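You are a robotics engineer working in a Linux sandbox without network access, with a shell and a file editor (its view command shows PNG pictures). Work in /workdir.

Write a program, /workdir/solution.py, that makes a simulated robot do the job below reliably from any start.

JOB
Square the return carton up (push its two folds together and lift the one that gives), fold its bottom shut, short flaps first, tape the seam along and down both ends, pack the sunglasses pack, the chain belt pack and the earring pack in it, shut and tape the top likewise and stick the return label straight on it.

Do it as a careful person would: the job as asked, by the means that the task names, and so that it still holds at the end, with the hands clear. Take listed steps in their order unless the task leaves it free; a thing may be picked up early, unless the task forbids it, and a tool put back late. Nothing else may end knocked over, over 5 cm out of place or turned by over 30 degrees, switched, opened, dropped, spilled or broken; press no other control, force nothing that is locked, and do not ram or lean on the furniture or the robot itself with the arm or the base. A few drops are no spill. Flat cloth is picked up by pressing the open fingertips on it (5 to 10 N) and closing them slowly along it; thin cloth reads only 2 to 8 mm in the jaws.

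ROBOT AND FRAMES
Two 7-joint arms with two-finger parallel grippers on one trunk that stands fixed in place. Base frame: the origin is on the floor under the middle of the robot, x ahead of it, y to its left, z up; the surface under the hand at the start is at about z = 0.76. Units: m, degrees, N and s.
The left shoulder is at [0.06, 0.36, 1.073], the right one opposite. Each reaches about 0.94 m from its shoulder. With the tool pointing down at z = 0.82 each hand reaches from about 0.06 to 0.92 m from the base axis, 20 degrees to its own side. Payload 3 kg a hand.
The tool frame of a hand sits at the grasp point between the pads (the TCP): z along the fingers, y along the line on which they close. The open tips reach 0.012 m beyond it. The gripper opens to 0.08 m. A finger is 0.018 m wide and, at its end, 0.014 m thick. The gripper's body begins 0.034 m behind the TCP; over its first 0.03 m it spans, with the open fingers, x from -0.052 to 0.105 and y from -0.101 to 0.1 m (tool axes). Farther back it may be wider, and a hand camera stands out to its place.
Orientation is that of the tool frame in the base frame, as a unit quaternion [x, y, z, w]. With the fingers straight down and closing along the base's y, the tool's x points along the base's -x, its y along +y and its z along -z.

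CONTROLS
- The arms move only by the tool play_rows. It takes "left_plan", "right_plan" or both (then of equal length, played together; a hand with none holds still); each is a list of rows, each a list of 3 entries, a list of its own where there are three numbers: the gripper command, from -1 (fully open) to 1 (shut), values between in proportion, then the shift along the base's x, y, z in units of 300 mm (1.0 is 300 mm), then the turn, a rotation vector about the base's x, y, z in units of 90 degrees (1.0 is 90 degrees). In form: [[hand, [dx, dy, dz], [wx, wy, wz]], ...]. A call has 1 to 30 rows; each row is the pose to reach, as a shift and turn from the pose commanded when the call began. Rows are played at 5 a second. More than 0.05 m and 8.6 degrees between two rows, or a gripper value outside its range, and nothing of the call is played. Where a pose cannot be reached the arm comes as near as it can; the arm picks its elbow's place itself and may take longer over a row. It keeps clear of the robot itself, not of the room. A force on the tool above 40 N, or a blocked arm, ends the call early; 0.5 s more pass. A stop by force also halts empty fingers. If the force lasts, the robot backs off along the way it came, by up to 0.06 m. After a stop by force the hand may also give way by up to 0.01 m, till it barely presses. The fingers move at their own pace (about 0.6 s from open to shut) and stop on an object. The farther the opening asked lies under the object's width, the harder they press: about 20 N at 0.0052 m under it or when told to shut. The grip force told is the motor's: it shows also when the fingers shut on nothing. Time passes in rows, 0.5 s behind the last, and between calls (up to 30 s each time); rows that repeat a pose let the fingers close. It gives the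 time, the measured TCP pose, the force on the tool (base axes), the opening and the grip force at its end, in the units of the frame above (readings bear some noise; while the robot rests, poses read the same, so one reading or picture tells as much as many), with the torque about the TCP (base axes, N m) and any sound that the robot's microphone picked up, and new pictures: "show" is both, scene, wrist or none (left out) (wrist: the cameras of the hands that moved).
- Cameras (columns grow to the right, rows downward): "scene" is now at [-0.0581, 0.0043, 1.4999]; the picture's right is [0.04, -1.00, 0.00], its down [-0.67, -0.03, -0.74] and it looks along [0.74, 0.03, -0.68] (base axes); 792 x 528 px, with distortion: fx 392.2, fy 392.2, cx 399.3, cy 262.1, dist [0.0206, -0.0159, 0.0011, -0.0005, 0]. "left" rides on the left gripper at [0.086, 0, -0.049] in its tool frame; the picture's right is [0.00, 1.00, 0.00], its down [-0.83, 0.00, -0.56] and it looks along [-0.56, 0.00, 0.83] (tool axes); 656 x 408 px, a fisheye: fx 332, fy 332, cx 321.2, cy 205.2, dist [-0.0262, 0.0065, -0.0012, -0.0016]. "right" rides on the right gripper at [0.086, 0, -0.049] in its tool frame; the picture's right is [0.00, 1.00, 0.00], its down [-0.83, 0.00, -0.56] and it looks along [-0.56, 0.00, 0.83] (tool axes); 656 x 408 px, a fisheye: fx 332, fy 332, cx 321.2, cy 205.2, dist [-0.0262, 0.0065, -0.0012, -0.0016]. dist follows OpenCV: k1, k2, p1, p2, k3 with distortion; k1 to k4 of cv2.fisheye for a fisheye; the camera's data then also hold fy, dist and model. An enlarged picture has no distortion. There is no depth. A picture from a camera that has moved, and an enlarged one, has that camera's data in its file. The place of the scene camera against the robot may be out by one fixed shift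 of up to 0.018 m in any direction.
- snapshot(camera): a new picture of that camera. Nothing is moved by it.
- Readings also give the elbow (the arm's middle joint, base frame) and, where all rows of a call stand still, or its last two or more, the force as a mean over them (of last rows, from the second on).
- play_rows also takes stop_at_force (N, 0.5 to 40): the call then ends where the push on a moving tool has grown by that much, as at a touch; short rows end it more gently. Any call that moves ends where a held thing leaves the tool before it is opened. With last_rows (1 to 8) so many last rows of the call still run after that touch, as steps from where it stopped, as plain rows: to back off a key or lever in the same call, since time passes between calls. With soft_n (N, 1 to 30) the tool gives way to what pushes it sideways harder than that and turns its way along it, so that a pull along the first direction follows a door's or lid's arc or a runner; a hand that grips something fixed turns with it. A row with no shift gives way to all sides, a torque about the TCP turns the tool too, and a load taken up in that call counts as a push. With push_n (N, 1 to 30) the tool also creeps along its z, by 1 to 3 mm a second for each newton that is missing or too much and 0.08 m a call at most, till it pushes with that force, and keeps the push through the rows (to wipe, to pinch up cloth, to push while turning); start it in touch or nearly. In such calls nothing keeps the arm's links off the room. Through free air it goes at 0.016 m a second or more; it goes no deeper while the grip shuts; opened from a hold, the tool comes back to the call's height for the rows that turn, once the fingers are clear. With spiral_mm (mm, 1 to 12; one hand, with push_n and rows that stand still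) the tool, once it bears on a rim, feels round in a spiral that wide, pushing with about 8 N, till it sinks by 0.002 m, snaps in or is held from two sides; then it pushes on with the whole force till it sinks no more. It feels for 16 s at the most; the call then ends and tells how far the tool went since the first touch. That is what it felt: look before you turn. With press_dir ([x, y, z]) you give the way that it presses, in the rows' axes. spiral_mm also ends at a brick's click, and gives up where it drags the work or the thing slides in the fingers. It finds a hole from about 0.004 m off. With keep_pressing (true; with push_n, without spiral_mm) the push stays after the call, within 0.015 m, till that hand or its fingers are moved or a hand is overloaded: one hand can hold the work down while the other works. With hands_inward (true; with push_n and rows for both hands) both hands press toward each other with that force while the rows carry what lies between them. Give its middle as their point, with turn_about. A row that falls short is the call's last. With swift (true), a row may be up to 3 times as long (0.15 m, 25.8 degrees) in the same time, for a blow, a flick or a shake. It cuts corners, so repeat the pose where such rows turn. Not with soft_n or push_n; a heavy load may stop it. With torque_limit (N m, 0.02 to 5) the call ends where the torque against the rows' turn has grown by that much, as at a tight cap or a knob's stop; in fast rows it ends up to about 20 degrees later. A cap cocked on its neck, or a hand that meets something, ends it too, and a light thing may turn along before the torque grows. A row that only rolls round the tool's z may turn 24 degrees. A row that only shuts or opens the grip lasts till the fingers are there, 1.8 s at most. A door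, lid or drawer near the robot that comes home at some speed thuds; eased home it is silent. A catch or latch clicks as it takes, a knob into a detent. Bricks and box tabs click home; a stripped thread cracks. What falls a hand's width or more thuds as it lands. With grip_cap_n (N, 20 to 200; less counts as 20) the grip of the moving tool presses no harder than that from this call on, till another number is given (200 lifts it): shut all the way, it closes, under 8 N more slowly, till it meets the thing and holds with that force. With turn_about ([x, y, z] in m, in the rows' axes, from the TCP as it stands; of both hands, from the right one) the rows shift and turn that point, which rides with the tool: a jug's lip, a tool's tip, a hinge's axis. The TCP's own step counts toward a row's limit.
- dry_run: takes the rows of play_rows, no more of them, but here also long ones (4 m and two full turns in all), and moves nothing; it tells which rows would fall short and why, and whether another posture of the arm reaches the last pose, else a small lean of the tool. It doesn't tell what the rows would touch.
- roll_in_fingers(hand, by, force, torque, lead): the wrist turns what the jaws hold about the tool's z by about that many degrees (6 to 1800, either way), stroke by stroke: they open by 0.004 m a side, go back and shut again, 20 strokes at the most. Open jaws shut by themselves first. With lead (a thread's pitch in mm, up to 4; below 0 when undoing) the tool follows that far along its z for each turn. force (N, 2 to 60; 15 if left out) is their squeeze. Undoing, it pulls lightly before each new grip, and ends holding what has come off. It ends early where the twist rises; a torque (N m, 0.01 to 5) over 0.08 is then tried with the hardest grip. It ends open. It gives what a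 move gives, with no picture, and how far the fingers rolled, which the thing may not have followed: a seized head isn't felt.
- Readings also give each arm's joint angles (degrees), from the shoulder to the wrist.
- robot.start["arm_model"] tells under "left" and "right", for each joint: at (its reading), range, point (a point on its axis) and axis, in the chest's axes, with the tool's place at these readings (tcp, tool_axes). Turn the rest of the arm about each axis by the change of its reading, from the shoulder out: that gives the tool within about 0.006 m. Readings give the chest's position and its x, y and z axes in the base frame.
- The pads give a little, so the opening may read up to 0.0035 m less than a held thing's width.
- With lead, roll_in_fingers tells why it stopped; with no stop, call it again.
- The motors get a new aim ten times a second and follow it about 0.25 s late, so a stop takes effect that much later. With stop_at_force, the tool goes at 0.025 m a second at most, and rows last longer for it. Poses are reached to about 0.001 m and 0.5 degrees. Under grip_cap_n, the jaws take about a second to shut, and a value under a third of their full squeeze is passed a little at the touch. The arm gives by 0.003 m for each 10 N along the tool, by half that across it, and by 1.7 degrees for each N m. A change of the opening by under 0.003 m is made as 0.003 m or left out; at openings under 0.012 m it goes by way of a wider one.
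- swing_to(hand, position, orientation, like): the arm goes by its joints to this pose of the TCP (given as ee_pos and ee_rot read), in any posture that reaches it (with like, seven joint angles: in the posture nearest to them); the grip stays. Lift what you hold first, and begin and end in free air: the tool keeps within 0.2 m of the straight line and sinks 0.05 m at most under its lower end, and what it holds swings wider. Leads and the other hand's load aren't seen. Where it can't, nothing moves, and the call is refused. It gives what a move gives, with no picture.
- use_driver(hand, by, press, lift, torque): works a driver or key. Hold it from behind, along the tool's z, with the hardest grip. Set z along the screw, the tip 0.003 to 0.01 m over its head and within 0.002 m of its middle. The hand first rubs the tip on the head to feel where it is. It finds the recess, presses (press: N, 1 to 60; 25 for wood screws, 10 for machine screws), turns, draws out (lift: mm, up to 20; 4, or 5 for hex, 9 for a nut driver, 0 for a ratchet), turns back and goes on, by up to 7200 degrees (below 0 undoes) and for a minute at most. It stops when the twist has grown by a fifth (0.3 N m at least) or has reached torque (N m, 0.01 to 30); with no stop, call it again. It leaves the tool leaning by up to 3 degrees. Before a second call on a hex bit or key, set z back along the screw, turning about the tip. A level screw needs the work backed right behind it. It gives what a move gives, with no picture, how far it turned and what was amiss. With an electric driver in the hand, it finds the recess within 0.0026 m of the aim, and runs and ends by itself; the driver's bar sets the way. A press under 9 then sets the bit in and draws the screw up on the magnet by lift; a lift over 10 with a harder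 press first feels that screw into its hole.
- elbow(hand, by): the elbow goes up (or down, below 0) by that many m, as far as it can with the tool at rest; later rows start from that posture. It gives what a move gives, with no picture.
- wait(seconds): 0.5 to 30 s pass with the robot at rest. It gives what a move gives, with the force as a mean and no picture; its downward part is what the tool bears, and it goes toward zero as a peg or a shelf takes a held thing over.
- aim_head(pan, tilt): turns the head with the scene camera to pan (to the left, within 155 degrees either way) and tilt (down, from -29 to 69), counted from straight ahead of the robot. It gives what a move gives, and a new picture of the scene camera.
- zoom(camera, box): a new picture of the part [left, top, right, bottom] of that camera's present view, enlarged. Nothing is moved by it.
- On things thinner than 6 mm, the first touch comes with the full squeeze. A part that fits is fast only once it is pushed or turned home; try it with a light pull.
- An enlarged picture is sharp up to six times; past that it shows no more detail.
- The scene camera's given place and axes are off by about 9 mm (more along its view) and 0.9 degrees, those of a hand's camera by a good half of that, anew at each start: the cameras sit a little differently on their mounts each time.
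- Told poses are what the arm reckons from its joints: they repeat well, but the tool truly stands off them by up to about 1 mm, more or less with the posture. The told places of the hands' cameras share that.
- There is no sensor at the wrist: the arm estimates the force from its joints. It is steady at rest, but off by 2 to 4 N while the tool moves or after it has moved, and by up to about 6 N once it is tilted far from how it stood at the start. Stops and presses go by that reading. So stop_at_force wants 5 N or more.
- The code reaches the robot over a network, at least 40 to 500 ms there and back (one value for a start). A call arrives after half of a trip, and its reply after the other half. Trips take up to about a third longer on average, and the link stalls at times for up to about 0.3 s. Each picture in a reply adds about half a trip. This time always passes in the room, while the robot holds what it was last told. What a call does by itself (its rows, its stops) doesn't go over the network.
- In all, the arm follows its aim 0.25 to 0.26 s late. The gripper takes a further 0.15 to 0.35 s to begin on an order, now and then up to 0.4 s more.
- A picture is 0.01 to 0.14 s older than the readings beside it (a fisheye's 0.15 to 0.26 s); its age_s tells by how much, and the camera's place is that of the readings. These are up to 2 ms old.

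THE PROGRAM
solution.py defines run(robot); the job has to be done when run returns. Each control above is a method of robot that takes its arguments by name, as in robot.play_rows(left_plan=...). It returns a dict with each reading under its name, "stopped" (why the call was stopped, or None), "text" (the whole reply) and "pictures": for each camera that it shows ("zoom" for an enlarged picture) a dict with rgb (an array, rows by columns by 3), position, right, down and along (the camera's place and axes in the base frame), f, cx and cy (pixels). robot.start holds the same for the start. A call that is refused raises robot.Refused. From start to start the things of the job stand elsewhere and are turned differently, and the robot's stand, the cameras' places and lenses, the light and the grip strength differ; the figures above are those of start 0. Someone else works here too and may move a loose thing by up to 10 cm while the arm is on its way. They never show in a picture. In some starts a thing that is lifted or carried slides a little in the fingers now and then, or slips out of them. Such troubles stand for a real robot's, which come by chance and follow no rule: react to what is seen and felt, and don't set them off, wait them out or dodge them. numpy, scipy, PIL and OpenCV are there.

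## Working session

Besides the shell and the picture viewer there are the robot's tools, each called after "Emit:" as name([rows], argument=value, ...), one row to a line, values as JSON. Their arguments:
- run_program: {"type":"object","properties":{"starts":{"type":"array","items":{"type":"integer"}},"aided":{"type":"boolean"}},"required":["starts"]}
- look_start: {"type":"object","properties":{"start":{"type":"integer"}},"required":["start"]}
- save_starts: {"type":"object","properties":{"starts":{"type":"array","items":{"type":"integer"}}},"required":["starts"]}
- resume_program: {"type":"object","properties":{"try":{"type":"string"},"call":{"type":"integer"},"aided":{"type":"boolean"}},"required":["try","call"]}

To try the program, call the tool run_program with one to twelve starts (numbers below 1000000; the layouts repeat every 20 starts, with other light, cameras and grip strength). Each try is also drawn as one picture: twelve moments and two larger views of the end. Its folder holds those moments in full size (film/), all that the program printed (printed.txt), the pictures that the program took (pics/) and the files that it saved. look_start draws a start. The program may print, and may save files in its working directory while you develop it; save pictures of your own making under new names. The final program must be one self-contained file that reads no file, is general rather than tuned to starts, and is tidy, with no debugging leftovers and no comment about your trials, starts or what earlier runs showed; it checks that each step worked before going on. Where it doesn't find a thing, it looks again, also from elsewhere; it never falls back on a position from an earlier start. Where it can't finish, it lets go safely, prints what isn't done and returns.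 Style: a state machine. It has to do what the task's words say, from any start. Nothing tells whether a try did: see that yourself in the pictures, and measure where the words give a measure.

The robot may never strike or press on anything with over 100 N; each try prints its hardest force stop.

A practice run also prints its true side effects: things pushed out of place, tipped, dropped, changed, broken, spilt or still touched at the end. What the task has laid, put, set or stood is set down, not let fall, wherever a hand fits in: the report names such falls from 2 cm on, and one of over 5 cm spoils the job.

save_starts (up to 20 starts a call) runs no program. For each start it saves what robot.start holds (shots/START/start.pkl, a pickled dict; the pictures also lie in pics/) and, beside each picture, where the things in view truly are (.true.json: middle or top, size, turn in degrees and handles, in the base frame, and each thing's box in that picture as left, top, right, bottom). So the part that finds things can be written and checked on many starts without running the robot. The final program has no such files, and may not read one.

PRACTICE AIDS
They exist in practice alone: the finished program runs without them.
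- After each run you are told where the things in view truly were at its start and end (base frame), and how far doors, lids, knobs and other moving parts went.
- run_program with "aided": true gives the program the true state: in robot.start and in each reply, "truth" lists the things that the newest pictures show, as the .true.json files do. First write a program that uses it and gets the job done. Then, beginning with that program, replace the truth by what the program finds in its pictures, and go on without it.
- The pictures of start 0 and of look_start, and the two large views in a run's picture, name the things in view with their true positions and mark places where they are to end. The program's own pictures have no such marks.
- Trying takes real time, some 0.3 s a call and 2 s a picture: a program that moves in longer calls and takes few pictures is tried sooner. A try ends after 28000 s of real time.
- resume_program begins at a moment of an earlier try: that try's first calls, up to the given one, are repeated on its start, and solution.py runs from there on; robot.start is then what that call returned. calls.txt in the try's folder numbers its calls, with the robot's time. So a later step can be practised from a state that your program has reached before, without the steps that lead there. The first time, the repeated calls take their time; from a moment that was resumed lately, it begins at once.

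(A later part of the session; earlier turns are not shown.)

```bash
cd /workdir; cat src/h_job.py
```

```text
class Job:
    """The states of the job. Each does its step, checks it, and names the state that follows."""

    def __init__(self, robot):
        self.arms = Arms(robot)
        self.eyes = Eyes(self.arms)
        self.at = self.eyes.at
        self.end = "bottom"
        self.strips = 0
        self.packed = []
        self.place = self.gun_home = None
        self.angles = {}

    @property
    def box(self):
        return self.at["carton"]

    @property
    def rim(self):
        return RIM[self.end]

    @property
    def top(self):
        return self.rim + CARD / 2

    def within(self, way):
        return [self.box * pose for pose in way]

    def note_carton(self, box, height, spread=0.0):
        self.at["carton"] = placed(*box.p[:2], wrap(box.yaw - 90, 180) + 90)
        self.arms.blocks["carton"] = (self.box, (LENGTH / 2 + spread, WIDTH / 2 + spread, height))

    def see(self, name):
        """Where the thing is now."""
        if not self.eyes.look(name):
            raise Trouble(f"the {name} is not seen")
        if name == "carton":
            self.arms.blocks["carton"] = (self.box, self.arms.blocks["carton"][1])
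        return self.at[name]

    def approach(self, name, ways):
        """Brings the hands to a thing and looks again; gives their ways, fitted to where the thing then is."""
        for _ in range(4):
            was = self.at[name]
            chosen = self.arms.bring(**ways())
            now = self.see(name)
            if np.all(np.array(was.gap(now)) < (0.015, 6)):
                return {h: [now * was.inv() * pose for pose in way] for h, way in chosen.items()}
            print("   MOVED", name, was.gap(now))
        raise Trouble(f"the {name} does not stay in its place")

    def around(self, but=None):
        """Blocks for the loose things on the table."""
        gun = self.at["gun"].shifted(-Z * GUN_HEIGHT)
        return ([(self.at[n], np.array(size) * [0.5, 0.5, 1]) for n, size in PACKS.items() if n != but and n not in self.packed]
                + [(gun * placed(*middle, 0, 0), size) for middle, size in GUN_BLOCKS])

    def survey(self):
        self.arms.blocks["table"] = (placed(0.9, 0, 0), (0.6, 1.2, FEEDER))
        self.arms.park(*SIDES)
        for name in ("flat carton", "gun", "label", *PACKS):
            self.see(name)
        flat = self.at["flat carton"]
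        self.arms.blocks["behind"] = (placed(flat.p[0] + 0.6, -0.3, 0), (0.4, 0.6, 0.28))
        self.place = flat.p[0] - np.interp(flat.p[0], (0.5, 0.66), (-0.02, 0.045)), flat.p[1] + 0.05
        return "make_room"

    def room_at_folds(self, flat):
        hands = [squaring_way(h, Pose(0 * Z), Pose(0 * Z))[2] * HAND_HULL for h in SIDES]
        return distance(flat * np.concatenate([*hands, FLAT_HULL]), self.around()).min()

    def make_room(self):
        """Slides the flat carton to where the hands can come down beside its folds."""
        arms, flat = self.arms, self.at["flat carton"]
        if self.room_at_folds(flat) > 0.012:
            return "square"
        hull = np.concatenate([*(squaring_way(h, Pose(0 * Z), Pose(0 * Z))[2] * HAND_HULL for h in SIDES), FLAT_HULL])
        farthest = max((flat * FLAT_HULL)[:, 0].max(), flat.p[0] + 0.16) + 0.001
        places = [placed(*(flat.p[:2] + [x, y]), yaw) for x in np.linspace(-0.04, 0.03, 8)
                  for y in np.linspace(-0.06, 0.06, 13) for yaw in range(-110, -67, 3)]
        places = [p for p in places if (p * FLAT_HULL)[:, 0].max() < farthest]
        room = distance(np.array([p * hull for p in places]), self.around()).min(1)
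        goal = places[np.argmax(np.minimum(room, 0.022) - [np.dot(flat.gap(p), (0.05, 0.0001)) for p in places])]

        def ways():
            stages = (*((self.at["flat carton"], z) for z in (0.15, 0.025, 0.008)), (goal, 0.008), (goal, 0.1))
            return {h: [[frame * tip(0.135 * out + Z * height, -Z, -Y, 0) for frame, height in stages]]
                    for h, out in zip(SIDES, (-X, X))}

        way = self.approach("flat carton", ways)
        arms.move(**{h: way[h][1] for h in SIDES}, step=0.03)
        arms.move(**{h: way[h][2] for h in SIDES}, step=0.004, hold=1); DBG("drag")
        arms.move(**{h: way[h][3] for h in SIDES}, step=0.008, spin=3, hold=1); DBG("dragged")
        arms.move(**{h: way[h][4] for h in SIDES}, step=0.03)
        self.at["flat carton"] = goal
        self.see("flat carton"); print("   room", self.room_at_folds(self.at["flat carton"]))
        return "square"

    def square(self):
        arms = self.arms
        stand, goal = placed(*self.place, -95), placed(*self.place, -68)

        def ways():
            choices = [{h: [squaring_way(h, self.at["flat carton"], stand, pitch * (h == "left"))
                            + [standing_fold(h, stand, 130, 0.135), standing_fold(h, goal, 90, 0.13)]] for h in SIDES}
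                       for pitch in (0, -12, 12)]
            return max(choices, key=lambda w: min(20, arms.plan(**w)[0]))

        way = self.approach("flat carton", ways)
        for part, step in ((slice(1, 2), 0.025), (slice(2, 3), 0.005), (slice(3, 5), 0.005), (slice(5, -2), 0.014)):
            arms.move(**{h: way[h][part] for h in SIDES}, step=step, spin=5); DBG("sq")
        stages = [(stand, a, 0.14) for a in (75, 90, 105, 120, 131, 131, 131, 120, 105, 90)]
        stages += [(stand.toward(goal, s), 90, 0.14) for s in (0.25, 0.5, 0.75, 1)] + [(goal, 90, 0.131)]
        arms.move(**{h: [standing_fold(h, *s) for s in stages] for h in SIDES}, step=0.014, hold=1); DBG("stood")
        arms.move(**{h: [arms.aim[h].back(0.04), arms.aim[h].back(0.06).shifted(Z * 0.1)] for h in SIDES}, step=0.025)
        self.note_carton(goal * placed(0, 0, 142, 0), self.rim + FLAP)
        self.see("carton")
        return "fold_short"

    def carry(self, ways, goal):
        """Both hands close in on the carton, move it and leave it. A way has three poses before the hold and two after."""
        arms, size = self.arms, self.arms.blocks["carton"][1]
        way = self.approach("carton", ways)
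        arms.move(**{h: way[h][1:3] for h in SIDES}, step=0.025)
        arms.move(**{h: way[h][3] for h in SIDES}, step=0.004, hold=1); DBG("clamp")
        arms.move(**{h: way[h][4:-3] for h in SIDES}, step=0.02, spin=6); DBG("carried")
        arms.move(**{h: way[h][-3] for h in SIDES}, step=0.006, hold=1)
        arms.move(**{h: way[h][-2:] for h in SIDES}, step=0.025)
        self.note_carton(goal, size[2], size[0] - LENGTH / 2)

    def end_way(self, out, jaws, goal, stages):
        """A hand on an end wall; each stage tells the share of the way to the goal, and roll, pitch and height."""
        def at(stage, gap):
            return self.box.toward(goal, stage[0]) * end_grip(out, *stage[1:], gap, jaws)

        return [at(stages[0], 0.04).shifted(Z * 0.08), at(stages[0], 0.025), at(stages[0], 0.006),
                *(at(s, -0.0035) for s in stages), at(stages[-1], 0.015), at(stages[-1], 0.03).shifted(Z * 0.12)]

    def align(self, yaw):
        """Slides the open carton to the work place, turned to this heading."""
        goal = placed(*self.place, yaw)
        stages = [(s, 180, -15, self.rim - 0.023) for s in (0, 0.2, 0.4, 0.6, 0.8, 0.95, 1)]
        self.carry(lambda: {h: [self.end_way(out, 0.07, goal, stages)] for h, out in zip(SIDES, (X, -X))}, goal)
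        self.see("carton")

    def slew(self, yaw):
        """Turns the shut carton to this heading, with a fingertip pressed on each of two opposite corners of its top."""
        goal = placed(*self.place, yaw)
        corners = [np.array([x, y, 0]) for x in (-0.095, 0.095) for y in (-0.066, 0.066)]
        corner = max(corners, key=lambda c: self.box.toward(goal, 0.5).R @ c @ heading(100))

        def way(sign):
            def on(share, lift):
                frame = self.box.toward(goal, share)
                out = sign * heading(90 + 0.5 * wrap(azimuth(frame.R @ corner) - 90))
                return touch(frame * (sign * corner + Z * (self.top + lift)), Z, leaning(out, 15), out, 0)

            return [on(0, 0.08), on(0, 0.03), on(0, 0.008), *(on(s, -0.0035) for s in np.linspace(0, 1, 17)), on(1, 0.02), on(1, 0.08)]

        self.carry(lambda: {h: [way(sign)] for h, sign in zip(SIDES, (1, -1))}, goal)
        self.see("carton")

    def fold_short(self):
        arms = self.arms
        flaps = dict(zip(SIDES, (Flap(X, self.rim), Flap(-X, self.rim))))

        def ways():
            return max(({h: [self.within(prefold_way(flaps[h], self.angles.get(h, 0), camera))] for h in SIDES}
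                        for camera in (Y, -Y)), key=lambda w: arms.plan(**w)[0])

        way = self.approach("carton", ways)
        arms.move(**{h: way[h][1] for h in SIDES}, step=0.03)
        arms.move(**{h: way[h][2:-1] for h in SIDES}, step=0.012)
        arms.move(**{h: way[h][-1] for h in SIDES})
        self.note_carton(self.see("carton"), self.rim + FLAP)
        return "fold_long"

    def fold_long(self):
        arms, ends = self.arms, {"left": X, "right": -X}

        def rolled(h, side, angles, jaws=0.0, inset=0.018, over=0.0):
            flap = Flap(side, self.rim)
            return self.within([pinch(flap, ends[h], a, jaws, inset).shifted(over * flap.normal(a)) for a in angles])

        def rest(side):
            return self.angles.get("near" if side[1] > 0 else "far", 0)

        def pinch_ways(h, side):
            return both_rolls(rolled(h, side, [rest(side)], 0.045, -0.06) + rolled(h, side, [rest(side)], 0.045)
                              + rolled(h, side, np.linspace(rest(side), 60, 11))
                              + rolled(h, side, (66, 72, 76, 76, 76, 60, 48, 35))
                              + rolled(h, side, [35], 0.03) + rolled(h, side, [35], 0.03, -0.035)
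                              + rolled(h, side, [30], 0, -0.035, 0.03) + rolled(h, side, [30], 0, 0.006, 0.03)
                              + rolled(h, side, (35, 45, 55, 65, 75, 82, 86, 86, 86, 70, 50, 35), 0, 0.006, PAD + 0.002)
                              + rolled(h, side, [35], 0, -0.07, 0.03))

        def holding(side):
            return [self.within([holder(self.rim, -side, 60, 0.1), holder(self.rim, -side, 60, 0.02)]
                                + [holder(self.rim, -side, a) for a in (*range(60, 93, 4), 92)])]

        side = max((Y, -Y), key=lambda s: min(arms.plan(left=pinch_ways("left", s), right=holding(s))[0],
                                              arms.postures("right", pinch_ways("right", -s))[0][1]))
        way = self.approach("carton", lambda: {"left": pinch_ways("left", side), "right": holding(side)})
        left = way["left"]
        arms.move(left[1], way["right"][1], step=0.025)
        arms.grip(left=0, hold=2)
        arms.move(right=way["right"][2:], step=0.012); DBG("held")
        arms.move(left=left[3:13], step=0.014, spin=6.5, hold=1); DBG("first")
        arms.move(right=way["right"][0].shifted(Z * 0.01), step=0.03)
        right = arms.bring(right=pinch_ways("right", -side))["right"]
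        arms.move(right=right[1], step=0.025)
        arms.grip(right=0, hold=2)
        arms.move(right=right[3:13], step=0.014, spin=6.5); DBG("second")
        arms.move(left[13:21], right[13:21], step=0.014, spin=6.5); DBG("both")
        arms.move(left[21], right[21], hold=3)
        arms.move(left[22:25], right[22:25], step=0.02, hold=1)
        arms.move(left[25:32], right[25:32], step=0.014, spin=6.5, hold=1); DBG("creased")
        arms.move(left[34:], right[34:], step=0.025)
        self.note_carton(self.see("carton"), self.rim + FLAP)
        self.align(112)
        self.strips = 0
        return "tape"

    def tape(self):
        arms, rim, top = self.arms, self.rim, self.top
        angles = [88] if self.strips else np.linspace(33, 88, 13)
        way = ([straddle(rim, angles[0], 0.06), straddle(rim, angles[0], 0.015)] + [straddle(rim, a) for a in angles]
               + [straddle(rim, 90, 0.0015, 35), straddle(rim, 90, -0.0045, 35)])
        way = self.approach("carton", lambda: {"left": both_rolls(self.within(way))})["left"]
        arms.move(left=way[1], step=0.025)
        arms.move(left=way[2:], step=0.008, hold=2); DBG("straddle")
        self.note_carton(self.box, top)
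        self.run_gun()
        arms.move(left=arms.aim["left"].shifted(Z * 0.07), step=0.02); DBG("taped")
        self.strips += 1
        if self.strips == 1:
            self.slew(200)
            self.slew(112)
            return "tape"
        return "flip" if self.end == "bottom" else "label"

    def gun_way(self, gun):
        """From above the lying gun down to it, up and over to the carton, and along the tape's path."""
        edge, r = -LENGTH / 2 - CARD, ROLLER_RADIUS
        stations = [(edge - 0.07, 0.01, -55), (edge - 0.025, -0.057, -55), (edge - r + 0.007, -0.057, -55),
                    (edge - r + 0.007, -0.005, -55), (edge - r + 0.005, 0.006, -50), (edge - 0.003, r + 0.0005, -35),
                    (edge + 0.006, r - 0.0005, -25), (edge + 0.012, r - 0.004, -20), (0.015, r - 0.004, -20),
                    (0.012, 0.03, -35), (-0.04, 0.13, -45)]
        grip = gun * GUN_GRIP
        path = self.within([taping(self.top, *s) * GUN_GRIP for s in stations])
        lifted = grip.shifted(Z * 0.12)
        return [lifted.opened(0.05), grip, lifted, lifted.toward(path[0], 0.5).shifted(Z * 0.04), *path]

    def run_gun(self):
        arms = self.arms
        grip = self.approach("gun", lambda: {"right": [self.gun_way(self.at["gun"])]})["right"][1]
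        self.gun_home = self.gun_home or self.at["gun"]
        arms.move(right=[grip.shifted(Z * 0.03)], step=0.03)
        arms.move(right=grip, step=0.012, hold=1)
        arms.grip(right=0, hold=3); DBG("gun")
        arms.move(right=self.gun_way(self.at["gun"])[2:5], step=0.02, spin=5)
        self.see("carton"); DBG("brought")
        way = self.gun_way(self.gun_home)
        arms.move(right=way[5], step=0.025)
        arms.move(right=way[6], step=0.005, hold=2); DBG("wall")
        arms.move(right=way[7], step=0.005); DBG("leg")
        arms.move(right=way[8:12], step=0.008, spin=4); DBG("corner")
        arms.move(right=way[12], step=0.006, hold=1); DBG("top")
        arms.move(right=way[13:], step=0.015, spin=4); DBG("cut")
        arms.move(right=[way[4].shifted(Z * 0.05), way[3], way[2], way[1].shifted(Z * 0.025)], step=0.02, spin=5)
        arms.move(right=way[1].shifted(Z * 0.002), step=0.006, hold=1); DBG("laid")
        arms.grip(right=0.05, hold=3)
        arms.move(right=way[0], step=0.03)
        self.at["gun"] = self.gun_home

    def flip(self):
        axle, goal = 0.08, placed(*self.place, 77)
        stages = [(0, 0, 15, self.top - axle), (0, 0, 15, 0.17), (0.4, 45, 10, 0.19), (0.6, 90, 2, 0.19), (0.6, 90, -2, 0.19),
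                  (0.8, 135, -10, 0.19), (1, 189, -15, 0.16), (1, 189, -15, axle + 0.015), (1, 187, -15, axle + 0.002)]
        self.carry(lambda: {"left": [self.end_way(X, 0, goal, [(s[0], 180, -15, s[3]) for s in stages])],
                            "right": [self.end_way(-X, 0.07, goal, [(s[0], sense * s[1], *s[2:]) for s in stages])
                                      for sense in (1, -1)]}, goal)
        self.end = "top"
        self.note_carton(goal, self.rim + FLAP)
        self.see("carton")
        return "spread"

    def spread(self):
        arms = self.arms
        for out, most, leans in ((X, 95, (22, 15)), (Y, 75, (25, 10))):
            flaps = dict(zip(SIDES, (Flap(out, self.rim), Flap(-out, self.rim))))
            way = self.approach("carton", lambda: {
                h: [self.within(spread_way(flaps[h], most, lean, camera))
                    for camera in ((1, -1) if h == "left" and out[0] else (1,))] for h, lean in zip(SIDES, leans)})
            arms.move(**{h: way[h][1:3] for h in SIDES}, step=0.02)
            arms.move(**{h: way[h][3:10] for h in SIDES}, step=0.012); DBG("spread")
            arms.move(**{h: way[h][10:] for h in SIDES}, step=0.02)
            self.note_carton(self.see("carton"), self.rim + FLAP, 0.05)
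        self.angles = self.eyes.flaps()
        return "pack"

    def pack(self):
        arms = self.arms
        name = next(n for n in PACKS if n not in self.packed)
        size, slot = PACKS[name], (-1, 1, 0)[len(self.packed)]

        def picking(roll):
            grip = self.at[name] * pack_grip(size, roll)
            return [grip.shifted(Z * 0.12), grip]

        def laying(h, camera):
            tilt = 25 * slot if slot else -10 * (h == "left")
            put = self.box * Pose([0.06 * slot, 0, 0.056 if slot else 0.046],
                                  turn(Y, -tilt) @ axes(leaning(-camera * Y, 15), camera * Y))
            return [put.shifted(Z * 0.2), put]

        def ease(h, ways):
            return max([found[1] for found in arms.postures(h, ways)], default=-99)

        h = max(SIDES, key=lambda k: min(ease(k, [picking(1), picking(-1)]), ease(k, [laying(k, 1), laying(k, -1)])))
        self.arms.park(SIDES[h == "left"]); print("   pack", name, h)
        pick = self.approach(name, lambda: {h: [picking(1), picking(-1)]})[h]
        arms.move(**{h: pick[1].shifted(Z * 0.03)}, step=0.03)
        arms.move(**{h: pick[1]}, step=0.012, hold=1)
        arms.grip(**{h: 0}, hold=3); DBG("pack")
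        arms.move(**{h: arms.aim[h].shifted(Z * 0.14)}, step=0.025)
        arms.load[h] = [(pack_grip(size, 1).inv() * [s * size[0] / 3, 0, size[2] / 2], 0.04) for s in (-1, 1)]
        lay = self.approach("carton", lambda: {h: [laying(h, 1), laying(h, -1)]})[h]
        arms.move(**{h: lay[1].shifted(Z * 0.1)}, step=0.02)
        arms.move(**{h: lay[1]}, step=0.008, hold=1); DBG("in")
        arms.grip(**{h: size[1] + 0.01}, hold=3); DBG("released")
        arms.load[h] = []
        arms.move(**{h: lay[0]}, step=0.02)
        self.packed.append(name)
        self.see("carton")
        if len(self.packed) < len(PACKS):
            return "pack"
        self.angles = self.eyes.flaps()
        return "fold_short"

    def label(self):
        return None
```

```bash
cd /workdir; cat dev/mk.sh dev/log.sh dev/truth_eyes.py dev/devrun.py dev/sub.py dev/ex.py dev/fake.py
```

```text
#!/bin/bash
# mk.sh RESUME_PKL STOP [START] [extra.py]
cd /workdir
{ cat src/a_geom.py src/b_chain.py src/c_arms.py src/d_ways.py dev/truth_eyes.py src/h_job.py dev/devrun.py
echo "RESUME='$1'; STOP='$2'; START='$3'"; [ -n "$4" ] && cat $4; } > solution.py
python3 -m py_compile solution.py
#!/bin/bash
grep -v "^  File\|^    [a-z].*(.*)$\|\^\^\|Traceback\|off \[-\?0\. -\?0\.\] 0.0\|^         " /workdir/runs/$1/log.txt | cut -c1-${2:-150}


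class Eyes:
    def __init__(self, arms):
        self.arms, self.T, self.at = arms, {}, {}
    def merge(self, r):
        new = {t['name'].replace('return carton ', ''): t for t in r.get('truth') or []}
        self.T.update(new); return new
    def blob_gun(self):
        pic = self.arms.call('snapshot', camera='right')['pictures']['right']; f = self.at['flat carton'].p
        x, y = np.meshgrid(np.arange(-0.15, 0.22, 0.002) + f[0], np.arange(-0.47, -0.2, 0.002) + f[1])
        P = np.stack([x, y, 0 * x + TABLE + 0.038], -1)
        c = (P - pic['position']) @ np.array([pic['right'], pic['down'], pic['along']]).T
        r = np.hypot(c[..., 0], c[..., 1]) + 1e-9; t = np.arctan2(r, c[..., 2]); t = t * (1 + pic['dist'][0] * t * t) / r
        im = cv2.remap(pic['rgb'], (pic['cx'] + pic['f'] * c[..., 0] * t).astype('f'), (pic['cy'] + pic['f'] * c[..., 1] * t).astype('f'), cv2.INTER_LINEAR).astype(int)
        n, lab, st, _ = cv2.connectedComponentsWithStats(((im[..., 2] > im[..., 0] * 1.08) & (im[..., 2] > 45)).astype('u1'))
        H = max((P[lab == k] for k in range(1, n) if st[k, 4] > 200), key=lambda p: np.ptp(p[:, 0]) - np.ptp(p[:, 1]))
        d = np.linalg.eigh(np.cov(H.T))[1][:, -1]; yaw = wrap(azimuth(d), 180)
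        return dict(centre=placed(*H.mean(0)[:2], yaw) * [0.09, 0.0175, 0], yaw=yaw, tilt=0)
    def look(self, name):
        key = {'flat carton': 'return carton', 'carton': 'return carton', 'gun': 'blue tape gun', 'label': 'return label'}.get(name, name + ' pack')
        was = self.at.get(name); new = {}; A = self.arms
        if was is None or not RECORD: new.update(self.merge(A.call('snapshot', camera='scene')))
        else:
            pic = A.robot.start0['scene']; half = 0.24 if 'carton' in name else 0.18
            c = np.array([pic['right'], pic['down'], pic['along']]) @ (was.p + Z * (0.1 if name == 'carton' else 0.02) - pic['position'])
            u, v = pic['cx'] + pic['f'] * c[0] / c[2], pic['cy'] + pic['f'] * c[1] / c[2]; s = half / c[2] * pic['f']
            new.update(self.merge(A.call('zoom', camera='scene', box=[int(max(0, u - s)), int(max(0, v - s * .8)), int(min(792, u + s)), int(min(528, v + s * .8))])))
        if key not in new or (RECORD and was is not None):
            for c in SIDES: new.update(self.merge(A.call('snapshot', camera=c)))
            pickle.dump(dict(name=name, n=A.robot.n, was=was and (was.p, was.R), truth=new, state=STATE[0], end=JOB.end, last={k: v for k, v in A.last.items() if k not in ('pictures', 'text', 'truth')}), open(f'look_{A.robot.n:03d}.pkl', 'wb'))
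        if key not in new:
            print('    not seen', name)
            if name == 'gun' and key not in self.T: self.T[key] = self.blob_gun()
            if key not in self.T: return False
        T = self.T; c = T[key]; extra = ''
        if name == 'flat carton': b = placed(*(np.array(c['centre']) + 0.08 * heading(c['yaw']))[:2], c['yaw'])
        elif name == 'carton':
            n = heading(c['yaw'] + 90); s = 1 if n[:2] @ (was.p - c['centre'])[:2] > 0 else -1
            ws = [np.array(T[k]['centre']) for k in ('back wall', 'left wall', 'right wall') if k in new]
            if ws: s = 1 if n[:2] @ (ws[0] - c['centre'])[:2] > 0 else -1
            P = np.array(c['centre']) + 0.08175 * heading(c['yaw'] + s * T['left wall']['now'])
            b = placed(P[0], P[1], was.yaw + wrap(c['yaw'] - was.yaw, 180)); extra = f"z {c['centre'][2]} " + short(T)
            if key not in new: b = was
        elif name == 'gun': b = placed(*c['centre'][:2], c['yaw'], TABLE + GUN_HEIGHT)
        else: b = placed(*c['centre'][:2], c['yaw'] + 90, TABLE + FEEDER * (name == 'label'))
        print('    see', name, np.round(b.p[:2], 3), round(b.yaw), 'tilt', c['tilt'], *(() if was is None else ('off', np.round((b.p - was.p)[:2] * 1000), round(wrap(b.yaw - was.yaw), 1))), extra)
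        self.at[name] = b
        return True
    def flaps(self):
        out = {}
        for k, t in self.T.items():
            if k.endswith('top flap'):
                v = self.at['carton'].inv() * t['pivot']
                out[('left' if v[0] > 0 else 'right') if abs(v[0]) > abs(v[1]) else ('near' if v[1] > 0 else 'far')] = t['now']
        return out


import pickle, time as _time, traceback
_T0 = _time.time()
_LOG = open('log.txt', 'w', buffering=1); _print = print; _JOINTS = open('joints.txt', 'w', buffering=1)
def print(*a, **k):
    k.pop('file', None); _print(*a, file=_LOG, **k)
def DBG(tag):
    r = JOB.arms.last
    f = lambda v, n=1: '[' + ' '.join(f'{a:.{n}f}' for a in v) + ']'
    print(f"  {tag} t={r['time']}", *(f"| {h[0]} F{f(r[h+'_ft_force'])} o{r[h+'_opening']*1000:.1f}" for h in SIDES), *JOB.arms.heard)
    JOB.arms.heard.clear()
    if SEE == 'all' or tag in SEE: see(tag)
    if tag in HOOK: HOOK[tag]()
SEE = (); RECORD = True; STATE = ['']
def short(T):
    d = {k.replace(' flap','').replace('bottom','b').replace('top','t').replace(' wall','W').replace('left','L').replace('right','R').replace('front','F').replace('back','B').replace(' ',''): t['now'] for k, t in T.items() if 'now' in t}
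    return ' '.join(f'{k}={d[k]:.0f}' for k in sorted(d) if abs(d[k]) > 2.5 and k not in ('BW', 'RW'))
def see(tag, half=0.24, at=None):
    A = JOB.arms; pic = A.robot.start0['scene']
    P = (JOB.box * [0, 0, JOB.top - 0.02] if 'carton' in JOB.at else JOB.at['flat carton'].p) if at is None else at
    c = np.array([pic['right'], pic['down'], pic['along']]) @ (P - pic['position'])
    u, v = pic['cx'] + pic['f'] * c[0] / c[2], pic['cy'] + pic['f'] * c[1] / c[2]; s = half / c[2] * pic['f']
    r = A.robot.zoom(camera='scene', box=[int(max(0, u - s)), int(max(0, v - s * .66)), int(min(792, u + s)), int(min(528, v + s * .66))])
    import PIL.Image; PIL.Image.fromarray(r['pictures']['zoom']['rgb']).save(f'see_{A.robot.n:03d}_{tag}.png')
    T = {t['name'].replace('return carton ', ''): t for t in r.get('truth') or []}
    out = ''
    if 'return carton' in T and 'carton' in JOB.at:
        c = T['return carton']; out += f"front {np.round((JOB.box.inv() * c['centre']) * 1000)} yaw {wrap(c['yaw'] - JOB.box.yaw, 180):.0f} tilt {c['tilt']} " + short(T)
    if 'blue tape gun' in T and A.load['right']:
        g = T['blue tape gun']; G = A.pose('right') * GUN_GRIP.inv()
        out += f" gun off {np.round(G.inv() * g['centre'] * 1000)} yaw {g['yaw']} vs {G.yaw:.0f}"
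    print('     ', out)
def look_pose(cam, target, up):
    a = unit(np.array(target) - np.array(cam)); d = -np.array(up, float); d = unit(d - a * (d @ a))
    R = np.stack([np.cross(d, a), d, a], 1) @ np.array([[0, 1, 0], [-0.827, 0, -0.5622], [-0.5622, 0, 0.827]])
    return Pose(np.array(cam) - R @ np.array([0.086, 0, -0.049]), R)
def handlook(h, cam, target, tag):
    A = JOB.arms; A.bring(**{h: [[look_pose(cam, target, u)] for u in (Z, -Z)]})
    r = A.robot.zoom(camera=h, box=[148, 84, 508, 324])
    import PIL.Image; PIL.Image.fromarray(r['pictures']['zoom']['rgb']).save(f'see_{A.robot.n:03d}_{tag}.png')
HOOK = {}
class Counted:
    def __init__(self, robot, n): self.r, self.n, self.start, self.Refused = robot, n, robot.start, robot.Refused
    def __getattr__(self, k):
        def f(**kw):
            self.n += 1
            try: r = getattr(self.r, k)(**kw)
            except self.Refused as e: self.n -= 1; print('   refused', k, str(e)[:80]); raise
            _print(self.n, k, r.get('time'), *(r.get(h + '_joint angles') for h in SIDES), file=_JOINTS)
            ex = [l for l in r['text'].split('\n') if l and not l.startswith(('time', 'left_', 'right_', 'chest', 'head', 'left joints', 'right joints', 'stops so', 'stopped in', 'heard', 'picture'))]
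            if ex and k in ('play_rows', 'swing_to'): print('   !', self.n, k, ' '.join(ex)[:200])
            return r
        return f
_plan = Arms.bring
def _bring(self, **ways):
    ease = self.plan(**ways)[0]
    if ease < 10: print('   low ease', list(ways), round(ease))
    return _plan(self, **ways)
def dump(job, state, n):
    d = {k: v for k, v in job.__dict__.items() if k not in ('arms', 'eyes')}
    a = {k: job.arms.__dict__[k] for k in ('aim', 'load', 'blocks')}
    e = {k: v for k, v in job.eyes.__dict__.items() if k not in ('arms',)}
    class P(pickle.Pickler):
        def persistent_id(self, o): return (type(o).__name__, o.__dict__) if type(o).__module__ == Pose.__module__ and not isinstance(o, type) and hasattr(o, '__dict__') and not callable(o) else None
    with open(f'state_{n}.pkl', 'wb') as f: P(f).dump((state, d, a, e, job.arms.robot.start0))
def undump(path):
    class U(pickle.Unpickler):
        def persistent_load(self, pid):
            o = object.__new__(globals()[pid[0]]); o.__dict__.update(pid[1]); return o
    return U(open(path, 'rb')).load()
def run(robot):
    global JOB
    state, n = 'survey', 0
    if RESUME:
        state, d, a, e, start0 = undump(RESUME); n = int(RESUME.split('_')[-1][:-4])
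    else:
        start0 = {k: robot.start[k] for k in ('arm_model', 'chest position')}
    if 'scene' not in start0: start0['scene'] = {k: v for k, v in (robot.start if not RESUME else robot.snapshot(camera='scene'))['pictures']['scene'].items() if k != 'rgb'}; n += bool(RESUME)
    R = Counted(robot, n); R.start0 = start0; R.start = {**robot.start, **start0}
    job = JOB = Job(R)
    if RESUME:
        job.__dict__.update(d); job.arms.__dict__.update(a); job.eyes.__dict__.update(e); job.at = job.eyes.at
    state = START or state
    while state:
        print(f"== {state} call {R.n} t={job.arms.last['time']} rt={_time.time()-_T0:.0f}")
        if state == STOP and R.n > n + 1: dump(job, state, R.n); break
        dump(job, state, R.n); STATE[0] = state
        try: state = getattr(job, state)()
        except Exception:
            traceback.print_exc(limit=-3, file=_LOG); _print('FAILED in', state, job.end, repr(__import__('sys').exc_info()[1])[:150]); DBG('failed'); break
def sub(path, old, new):
    path='/workdir/'+path; s=open(path).read()
    assert s.count(old)==1,(path,old[:80],s.count(old))
    open(path,'w').write(s.replace(old,new))
def between(path, a, b, new):
    path='/workdir/'+path; s=open(path).read()
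    assert s.count(a)==1,(path,a,s.count(a))
    i=s.index(a); j=s.index(b,i+1) if b else len(s)
    open(path,'w').write(s[:i]+new+s[j:])
RECORD = False
def exp(self):
    arms = self.arms; self.survey(); fy = self.at['flat carton'].p[1]
    self.note_carton(placed(*self.place, 112), 0.01); self.end = 'top'
    grip = self.approach("gun", lambda: {"right": [self.gun_way(self.at["gun"])]})["right"][1]
    arms.move(right=grip, step=0.015, hold=1); arms.grip(right=0, hold=3)
    way = self.gun_way(self.at["gun"])
    lean = -20 if fy > -0.18 else -55
    end = self.box * taping(0.06, -0.15, 0, lean) * GUN_GRIP
    if -0.2 < fy < -0.18: end = way[3].toward(way[4], 0.3)
    arms.move(right=[way[2], way[3], end], step=0.03, spin=8); k = 0
    def offs():
        T = self.eyes.merge(arms.call('snapshot', camera='right')).get('blue tape gun'); G = arms.pose('right') * GUN_GRIP.inv()
        return f"{arms.last['time']} g={(G.R.T @ -Z).round(1)} o={arms.opening('right') * 1000:.1f} " + (f"off {np.round(G.inv() * T['centre'] * 1000)} tilt {T['tilt']}" if T else '')
    while arms.last['time'] < 330:
        if k % 3 == 0: print(offs())
        k += 1
        try: arms.move(right=[end.shifted(d) for d in (-Y * 0.06, -Y * 0.06 + Z * 0.03, Z * 0.03, 0 * Z) * 3], step=0.02)
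        except Trouble as e: print('LOST', offs()); return
Job.exp = exp
"""kinematic dry run of the whole job on a layout"""
import sys,pickle,os,time
sys.path.insert(0,'/workdir/dev')
from truth import things
os.chdir('/tmp')
src=''.join(open('/workdir/'+f).read() for f in ('src/a_geom.py','src/b_chain.py','src/c_arms.py','src/d_ways.py','src/h_job.py'))
exec(src)
LOWS=[]
def DBG(tag):
    R=CUR[0]
    if R.low[0]<int(os.environ.get('LOW',12)): LOWS.append(f'{tag} {R.low[0]:.0f}{R.low[1]}')
    R.low=(99,'')
CUR=[None]
class Fake:
    class Refused(Exception): pass
    def __init__(s,n):
        s.start=pickle.load(open(f'/workdir/shots/{n}/start.pkl','rb')); s.r=dict(s.start); s.r['text']=''
        s.C={h:Chain(s.start['arm_model'][h],np.array([0,0,1.073])) for h in SIDES}
        s.q={h:np.radians(s.start[h+'_joint angles']) for h in SIDES}; s.t=0; s.low=(99,''); s.n=0; s.cmd={}
        s.out()
        for h in SIDES: s.cmd[h]=s.pose(h)
        s.start={**s.start,**s.r}; CUR[0]=s
    def pose(s,h):
        p,R=s.C[h].forward(s.q[h][None])[:2]; return Pose(p[0],R[0])
    def out(s):
        s.r=dict(s.r); s.n+=1
        for h in SIDES:
            P=s.pose(h); s.r[h+'_ee_pos']=P.p; s.r[h+'_ee_rot']=Rot.from_matrix(P.R).as_quat(); s.r[h+'_joint angles']=np.degrees(s.q[h])
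        s.r['time']=s.t
        return s.r
    def check(s):
        for h in SIDES:
            c=s.C[h].comfort(s.q[h][None])[0]; s.low=min(s.low,(c.min(),h[0]+'J64stb'[c.argmin()]))
        b=[s.C[h].balls(s.q[h][None]) for h in SIDES]
        s.low=min(s.low,(500*s.C['left'].room(*b,slice(2,None),slice(2,None))[0]-5,'arms'))
    def play_rows(s,left_plan=None,right_plan=None,**k):
        plans={h:p for h,p in zip(SIDES,(left_plan,right_plan)) if p}; c0=dict(s.cmd)
        for i in range(len(next(iter(plans.values())))):
            for h,p in plans.items():
                s.cmd[h]=Pose(c0[h].p+0.3*np.array(p[i][1]),Rot.from_rotvec(np.array(p[i][2])*math.pi/2).as_matrix()@c0[h].R)
                s.q[h]=s.C[h].solve(s.q[h][None],s.cmd[h],3)[0][0]
            s.check(); s.t+=0.2
        s.t+=0.9
        return s.out()
    def swing_to(s,hand,position,orientation,like):
        s.t+=1.5+np.abs(np.radians(like)-s.q[hand]).max()/0.9
        s.q[hand]=np.radians(like); s.cmd[hand]=s.pose(hand); return s.out()
class Eyes:
    def __init__(s,arms): s.T=things(N); s.at={}
    def flaps(s): return dict(left=-48,right=-48,near=-36,far=-36)
    def look(s,name):
        if name in s.at: return True
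        if name=='flat carton': c=s.T['return carton']; b=placed(*(np.array(c['centre'])+0.08*heading(c['yaw']))[:2],c['yaw'])
        elif name=='gun': g=s.T.get('blue tape gun') or dict(centre=s.at['flat carton'].p+[0.06,-0.31,0],yaw=12); b=placed(*g['centre'][:2],g['yaw'],TABLE+GUN_HEIGHT)
        elif name=='label': p=s.T['return label']; b=placed(*p['centre'][:2],p['yaw']+90,TABLE+FEEDER)
        else: p=s.T[name+' pack']; b=placed(*p['centre'][:2],p['yaw']+90)
        s.at[name]=b; return True
_route=Arms.route
def one(n):
    global N; N=n; R=Fake(n); job=Job(R); state='survey'; o=[]; import builtins,io,contextlib
    misses=[]
    def route(self,h,posture):
        r=_route(self,h,posture); misses.append(r[0]); return r
    Arms.route=route
    buf=io.StringIO(); t0=time.time()
    with contextlib.redirect_stdout(buf):
      while state:
        R.low=(99,''); s0=state; misses.clear(); LOWS.clear()
        try: state=getattr(job,state)()
        except Trouble as e: import traceback; o.append(f'{s0} FAIL {e} '+'>'.join(f'{f.name}:{f.lineno}' for f in traceback.extract_tb(e.__traceback__))); break
        DBG('end')
        if LOWS or min(misses,default=0)<-0.01: o.append(f'{s0}.{job.end[0]} '+','.join(LOWS)+(f' m{min(misses)*100:.0f}' if min(misses,default=0)<-0.01 else ''))
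        LOWS.clear()
    return f'{n:2d} t={R.t:.0f} n={R.n} cpu={time.time()-t0:.0f} '+' | '.join(o)
if __name__=='__main__':
    import multiprocessing as mp
    with mp.Pool(2) as p:
        for l in p.imap(one,[int(a) for a in sys.argv[1:]] or range(20)): print(l,flush=True)
```

```bash
cd /workdir
echo "SEE=('taped','carried','straddle')" > dev/ex.py; dev/mk.sh /workdir/runs/044_start0/state_93.pkl label "" dev/ex.py; ls runs/044_start0 | head -40
```

```text
calls.txt
film
film.png
log.txt
look_006.pkl
look_017.pkl
look_024.pkl
look_030.pkl
look_040.pkl
look_048.pkl
look_054.pkl
look_060.pkl
look_079.pkl
look_085.pkl
look_093.pkl
look_099.pkl
look_107.pkl
look_116.pkl
look_139.pkl
pics
printed.txt
see_102_straddle.png
see_130_taped.png
solution.py
state_0.pkl
state_11.pkl
state_24.pkl
state_40.pkl
state_54.pkl
state_93.pkl
```

Emit:
resume_program(try="044_start0", call=93, aided=true)

```text
start 0: the program ran to its end; ended at 507 s after 203 calls; force stops 1, the hardest at 44 N; side effects: return label is still touched; picture: runs/050_start0/film.png
truly, at the start (base frame, m): return carton middle [0.703, -0.091, 0.762], turned -103.0 degrees; sunglasses pack middle [0.819, 0.085, 0.78], turned -98.0 degrees; return carton inside top [0.66, -0.081, 0.843], turned -103.0 degrees; chain belt pack middle [0.629, 0.132, 0.778], turned 46.0 degrees; earring pack middle [0.68, 0.278, 0.774], turned 38.0 degrees; return label middle [0.787, 0.259, 0.835], turned -93.0 degrees; return carton back bottom flap middle [0.577, -0.226, 0.771], turned to 0.0 degrees (shut 90.0, open 0.0); return carton right bottom flap middle [0.574, -0.256, 0.765], turned to -0.0 degrees (shut 90.0, open 0.0); return carton back wall middle [0.666, -0.247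, 0.771], turned to 178.0 degrees (shut 90.0, open 0.0); return carton front bottom flap middle [0.614, -0.07, 0.762], turned to 0.0 degrees (shut 90.0, open 0.0); return carton left bottom flap middle [0.625, -0.042, 0.768], turned to 0.0 degrees (shut 90.0, open 0.0); return carton left wall middle [0.71, -0.062, 0.768], turned to 2.0 degrees (shut 90.0, open 0.0); return carton back top flap middle [0.755, -0.268, 0.771], turned to 0.0 degrees (shut 90.0, open 0.0); return carton front top flap middle [0.792, -0.112, 0.762], turned to 0.0 degrees (shut 90.0, open 0.0); return carton left top flap middle [0.795, -0.082, 0.768], turned to 0.0 degrees (shut 90.0, open 0.0)
truly, at the end (base frame, m): return carton middle [0.563, -0.104, 0.812], turned 70.0 degrees; sunglasses pack middle [0.621, -0.183, 0.787], turned -103.0 degrees; return carton inside top [0.639, -0.132, 0.768], turned 70.0 degrees; chain belt pack middle [0.662, -0.064, 0.785], turned -113.0 degrees; earring pack middle [0.68, 0.278, 0.774], turned 38.0 degrees; return label middle [0.787, 0.259, 0.835], turned -93.0 degrees; label feeder middle [0.813, 0.258, 0.797], turned -93.0 degrees; return carton right top flap middle [0.688, 0.001, 0.887], turned to -46.4 degrees (shut 90.0, open 0.0); return carton right wall middle [0.678, -0.027, 0.812], turned to 89.8 degrees (shut 90.0, open 0.0); return carton right bottom flap middle [0.664, -0.065, 0.766], turned to 89.8 degrees (shut 90.0, open 0.0); return carton front bottom flap middle [0.601, -0.118, 0.762], turned to 90.1 degrees (shut 90.0, open 0.0); return carton front top flap middle [0.541, -0.096, 0.896], turned to -34.9 degrees (shut 90.0, open 0.0); return carton back bottom flap middle [0.678, -0.146, 0.762], turned to 90.1 degrees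 (shut 90.0, open 0.0); return carton left top flap middle [0.591, -0.264, 0.887], turned to -46.4 degrees (shut 90.0, open 0.0); return carton back wall middle [0.716, -0.16, 0.812], turned to 90.2 degrees (shut 90.0, open 0.0)
truly, parts that move: return carton back bottom flap turns from 90 (shut) to 0 (open) degrees: 0 at the start, -0.6 to 90.3 on the way, 90.1 at the end; return carton right bottom flap turns from 90 (shut) to 0 (open) degrees: -0 at the start, -0 to 90.3 on the way, 89.8 at the end; return carton back wall turns from 90 (shut) to 0 (open) degrees: 178 at the start, 86.3 to 178 on the way, 90.2 at the end; return carton front bottom flap turns from 90 (shut) to 0 (open) degrees: 0 at the start, -0.2 to 90.3 on the way, 90.1 at the end; return carton left bottom flap turns from 90 (shut) to 0 (open) degrees: 0 at the start, 0 to 90 on the way, 89.8 at the end; return carton left wall turns from 90 (shut) to 0 (open) degrees: 2 at the start, 2 to 93.7 on the way, 89.8 at the end; return carton back top flap turns from 90 (shut) to 0 (open) degrees: 0 at the start, -73.4 to 1.5 on the way, -35.4 at the end; return carton front top flap turns from 90 (shut) to 0 (open) degrees: 0 at the start, -72.1 to 1.4 on the way, -34.9 at the end
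FAILED in pack top Trouble('stopped in row 4 (left hand): the force on the tool passed its limit at 44 N (the readings are from after the stop); the commanded pose is no
```

```bash
cd /workdir; dev/log.sh 050_start0 210; ls runs/050_start0 | grep -v look_
```

```text
== tape call 93 t=150.8 rt=287
  straddle t=164.7 | l F[2.0 0.7 10.7] o27.5 | r F[0.6 1.0 -1.4] o69.5
      front [  0.  82. 131.] yaw 0 tilt 90 Bb=90 Fb=90 LW=90 Lb=90 Rb=90
    see gun [ 0.763 -0.501] 15 tilt 0 off [-6. -2.] 0.7 
  gun t=175.8 | l F[1.1 1.0 9.9] o27.5 | r F[-1.4 1.9 4.4] o22.1
    see carton [ 0.642 -0.119] 112 tilt 90 off [1. 0.] 0.0 z 0.891 Bb=90 Fb=90 LW=90 Lb=90 Rb=90
  brought t=184.6 | l F[0.1 1.7 10.8] o27.5 | r F[-0.8 2.1 -3.8] o22.1
  wall t=189.3 | l F[-0.6 3.6 10.3] o27.5 | r F[4.4 -5.2 -2.4] o22.3
  leg t=192.2 | l F[0.1 3.5 10.1] o27.5 | r F[2.6 -2.8 -6.0] o22.9 rip, rip
  corner t=197.0 | l F[1.3 2.9 9.0] o27.5 | r F[0.5 1.5 2.1] o22.1 rip
  top t=201.9 | l F[0.4 3.4 9.4] o27.5 | r F[0.4 0.6 2.9] o22.3 rip, rip, rip, rip
  cut t=204.9 | l F[0.1 3.4 9.4] o27.5 | r F[0.1 3.1 -4.9] o22.1 snap
  laid t=217.2 | l F[0.2 3.1 9.6] o27.5 | r F[-1.9 0.9 -2.4] o22.1
  taped t=222.2 | l F[0.0 2.0 0.5] o27.9 | r F[-1.4 1.7 0.6] o50.0
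      front [  1.  82. 131.] yaw 0 tilt 90 Bb=90 Fb=90 LW=90 Lb=90 Rb=90
    see carton [ 0.641 -0.118] 112 tilt 90 off [-1.  1.] 0.0 z 0.891 Bb=90 Fb=90 LW=90 Lb=90 Rb=90
  clamp t=239.3 | l F[-0.9 -0.1 7.2] o0.0 | r F[0.1 1.9 9.1] o0.0
  carried t=243.2 | l F[2.7 4.2 7.9] o0.0 | r F[-3.8 -3.3 7.2] o0.0
      front [-82.  15. 131.] yaw 80 tilt 90 Bb=90 Fb=90 LW=90 Lb=90 Rb=90
    see carton [ 0.641 -0.118] 18 tilt 90 off [1. 1.] -2.0 z 0.891 Bb=90 Fb=90 LW=90 Lb=90 Rb=90
  clamp t=262.9 | l F[0.2 2.0 8.0] o0.0 | r F[-1.4 0.5 8.2] o0.0
  carried t=266.6 | l F[5.2 -0.9 7.4] o0.0 | r F[-5.1 0.5 9.5] o0.0
      front [ 82.  -6. 131.] yaw 86 tilt 90 Bb=90 Fb=90 LW=90 Lb=90 Rb=90
    see carton [ 0.641 -0.119] 110 tilt 90 off [1. 0.] -2.0 z 0.891 Bb=90 Fb=90 LW=90 Lb=90 Rb=90
== tape call 159 t=270.1 rt=576
  straddle t=281.0 | l F[1.9 0.0 9.0] o27.9 | r F[0.5 0.1 0.7] o0.0
      front [  0. -83. 131.] yaw 0 tilt 90 Bb=90 Fb=90 LW=90 Lb=90 Rb=90
    see gun [ 0.764 -0.499] 15 tilt 0 off [1. 2.] 0.0 
  gun t=297.0 | l F[1.4 -0.8 9.2] o27.9 | r F[-0.1 0.1 2.6] o22.1
  brought t=305.7 | l F[1.1 -0.4 10.3] o27.9 | r F[0.7 1.5 -4.1] o22.1
  wall t=310.3 | l F[-1.0 3.9 9.5] o27.9 | r F[3.1 -2.9 -4.4] o22.5
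  leg t=313.3 | l F[-0.7 3.6 9.9] o27.9 | r F[3.5 -0.9 -4.5] o22.9 rip, rip
  corner t=318.1 | l F[0.4 3.3 9.1] o27.9 | r F[0.2 0.7 5.8] o22.3 rip
  top t=323.0 | l F[-0.2 3.4 9.3] o27.9 | r F[-0.2 0.8 2.7] o22.3 rip, rip, rip, rip
  cut t=326.0 | l F[-0.3 3.5 9.5] o27.9 | r F[-0.8 2.7 -5.4] o22.1 snap
  laid t=338.5 | l F[0.0 3.4 9.4] o27.9 | r F[-0.9 3.5 -3.5] o22.1
  taped t=343.8 | l F[0.6 1.3 0.9] o27.9 | r F[-1.5 2.1 0.5] o50.0
      front [  2. -82. 131.] yaw 0 tilt 90 Bb=90 Fb=90 LW=90 Lb=90 Rb=90
== flip call 194 t=343.8 rt=798
    see carton [ 0.641 -0.117] 110 tilt 90 off [0. 2.] 0.0 z 0.891 Bb=90 Fb=90 LW=90 Lb=90 Rb=90
  clamp t=362.3 | l F[-2.5 8.5 4.5] o0.0 | r F[3.9 -5.6 0.2] o70.1
  carried t=372.4 | l F[3.4 9.3 1.9] o0.0 | r F[0.7 -5.6 2.2] o70.3
      front [47. 61. 65.] yaw -34 tilt 86 Bb=90 Fb=90 LW=90 Lb=90 Rb=90
    see carton [ 0.644 -0.116] 76 tilt 90 off [4. 3.] -1.0 z 0.812 Bb=90 Fb=90 LW=90 Lb=90 Rb=90
== spread call 212 t=376.7 rt=872
  spread t=396.1 | l F[3.8 -0.1 5.4] o59.8 | r F[-0.6 3.4 2.6] o59.8
    see carton [ 0.644 -0.115] 76 tilt 90 off [0. 1.] 0.0 z 0.812 Bb=90 Fb=90 LW=90 Lb=90 Lt=-47 Rb=90 Rt=-47
  spread t=421.2 | l F[2.7 -0.7 5.7] o59.8 | r F[-0.6 4.4 5.7] o59.6
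    see carton [ 0.64  -0.113] 76 tilt 90 off [-4.  2.] 0.0 z 0.812 Bb=90 Bt=-36 Fb=90 Ft=-35 LW=90 Lb=90 Lt=-46 Rb=90 Rt=-46
== pack call 242 t=423.8 rt=957
   pack sunglasses left
  pack t=443.2 | l F[0.1 -0.3 -0.7] o53.8 | r F[-1.6 1.9 -1.5] o60.1
    see carton [ 0.635 -0.114] 78 tilt 90 off [-5. -1.] 2.0 z 0.812 Bb=90 Bt=-36 Fb=90 Ft=-35 LW=90 Lb=90 Lt=-46 Rb=90 Rt=-46
   ! 260 play_rows the left forearm leant on something, up to 7 N
  in t=456.3 | l F[3.1 0.3 1.8] o53.8 | r F[-1.1 2.0 -0.3] o60.1
   ! 261 play_rows the left forearm leant on something, up to 4 N
  released t=458.3 | l F[1.0 1.2 1.8] o64.7 | r F[-1.1 2.0 -0.3] o60.1
    see carton [ 0.64  -0.132] 70 tilt 90 off [  5. -18.] -8.0 z 0.812 Bb=90 Bt=-35 Fb=90 Ft=-35 LW=90 Lb=90 Lt=-46 Rb=90 Rt=-46
== pack call 265 t=461.1 rt=1040
   pack chain belt left
  pack t=474.9 | l F[1.4 0.1 -0.4] o54.8 | r F[-0.5 1.3 -0.4] o60.1
  in t=489.8 | l F[-0.6 -0.3 2.0] o54.8 | r F[-1.5 0.7 0.4] o60.1
  released t=492.1 | l F[0.0 1.7 -0.5] o65.7 | r F[-1.4 0.7 0.4] o60.1
== pack call 288 t=494.9 rt=1120
   pack earring left
<run_path>.Trouble: stopped in row 4 (left hand): the force on the tool passed its limit at 44 N (the readings are from after the stop); the commanded pose is now the measured one
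  failed t=506.8 | l F[0.2 1.9 2.6] o79.8 | r F[0.2 2.6 0.6] o60.1
calls.txt
film
film.png
joints.txt
log.txt
pics
printed.txt
see_102_straddle.png
see_128_taped.png
see_138_carried.png
see_154_carried.png
see_167_straddle.png
see_194_taped.png
see_207_carried.png
solution.py
state_159.pkl
state_194.pkl
state_212.pkl
state_242.pkl
state_265.pkl
state_288.pkl
state_93.pkl
```

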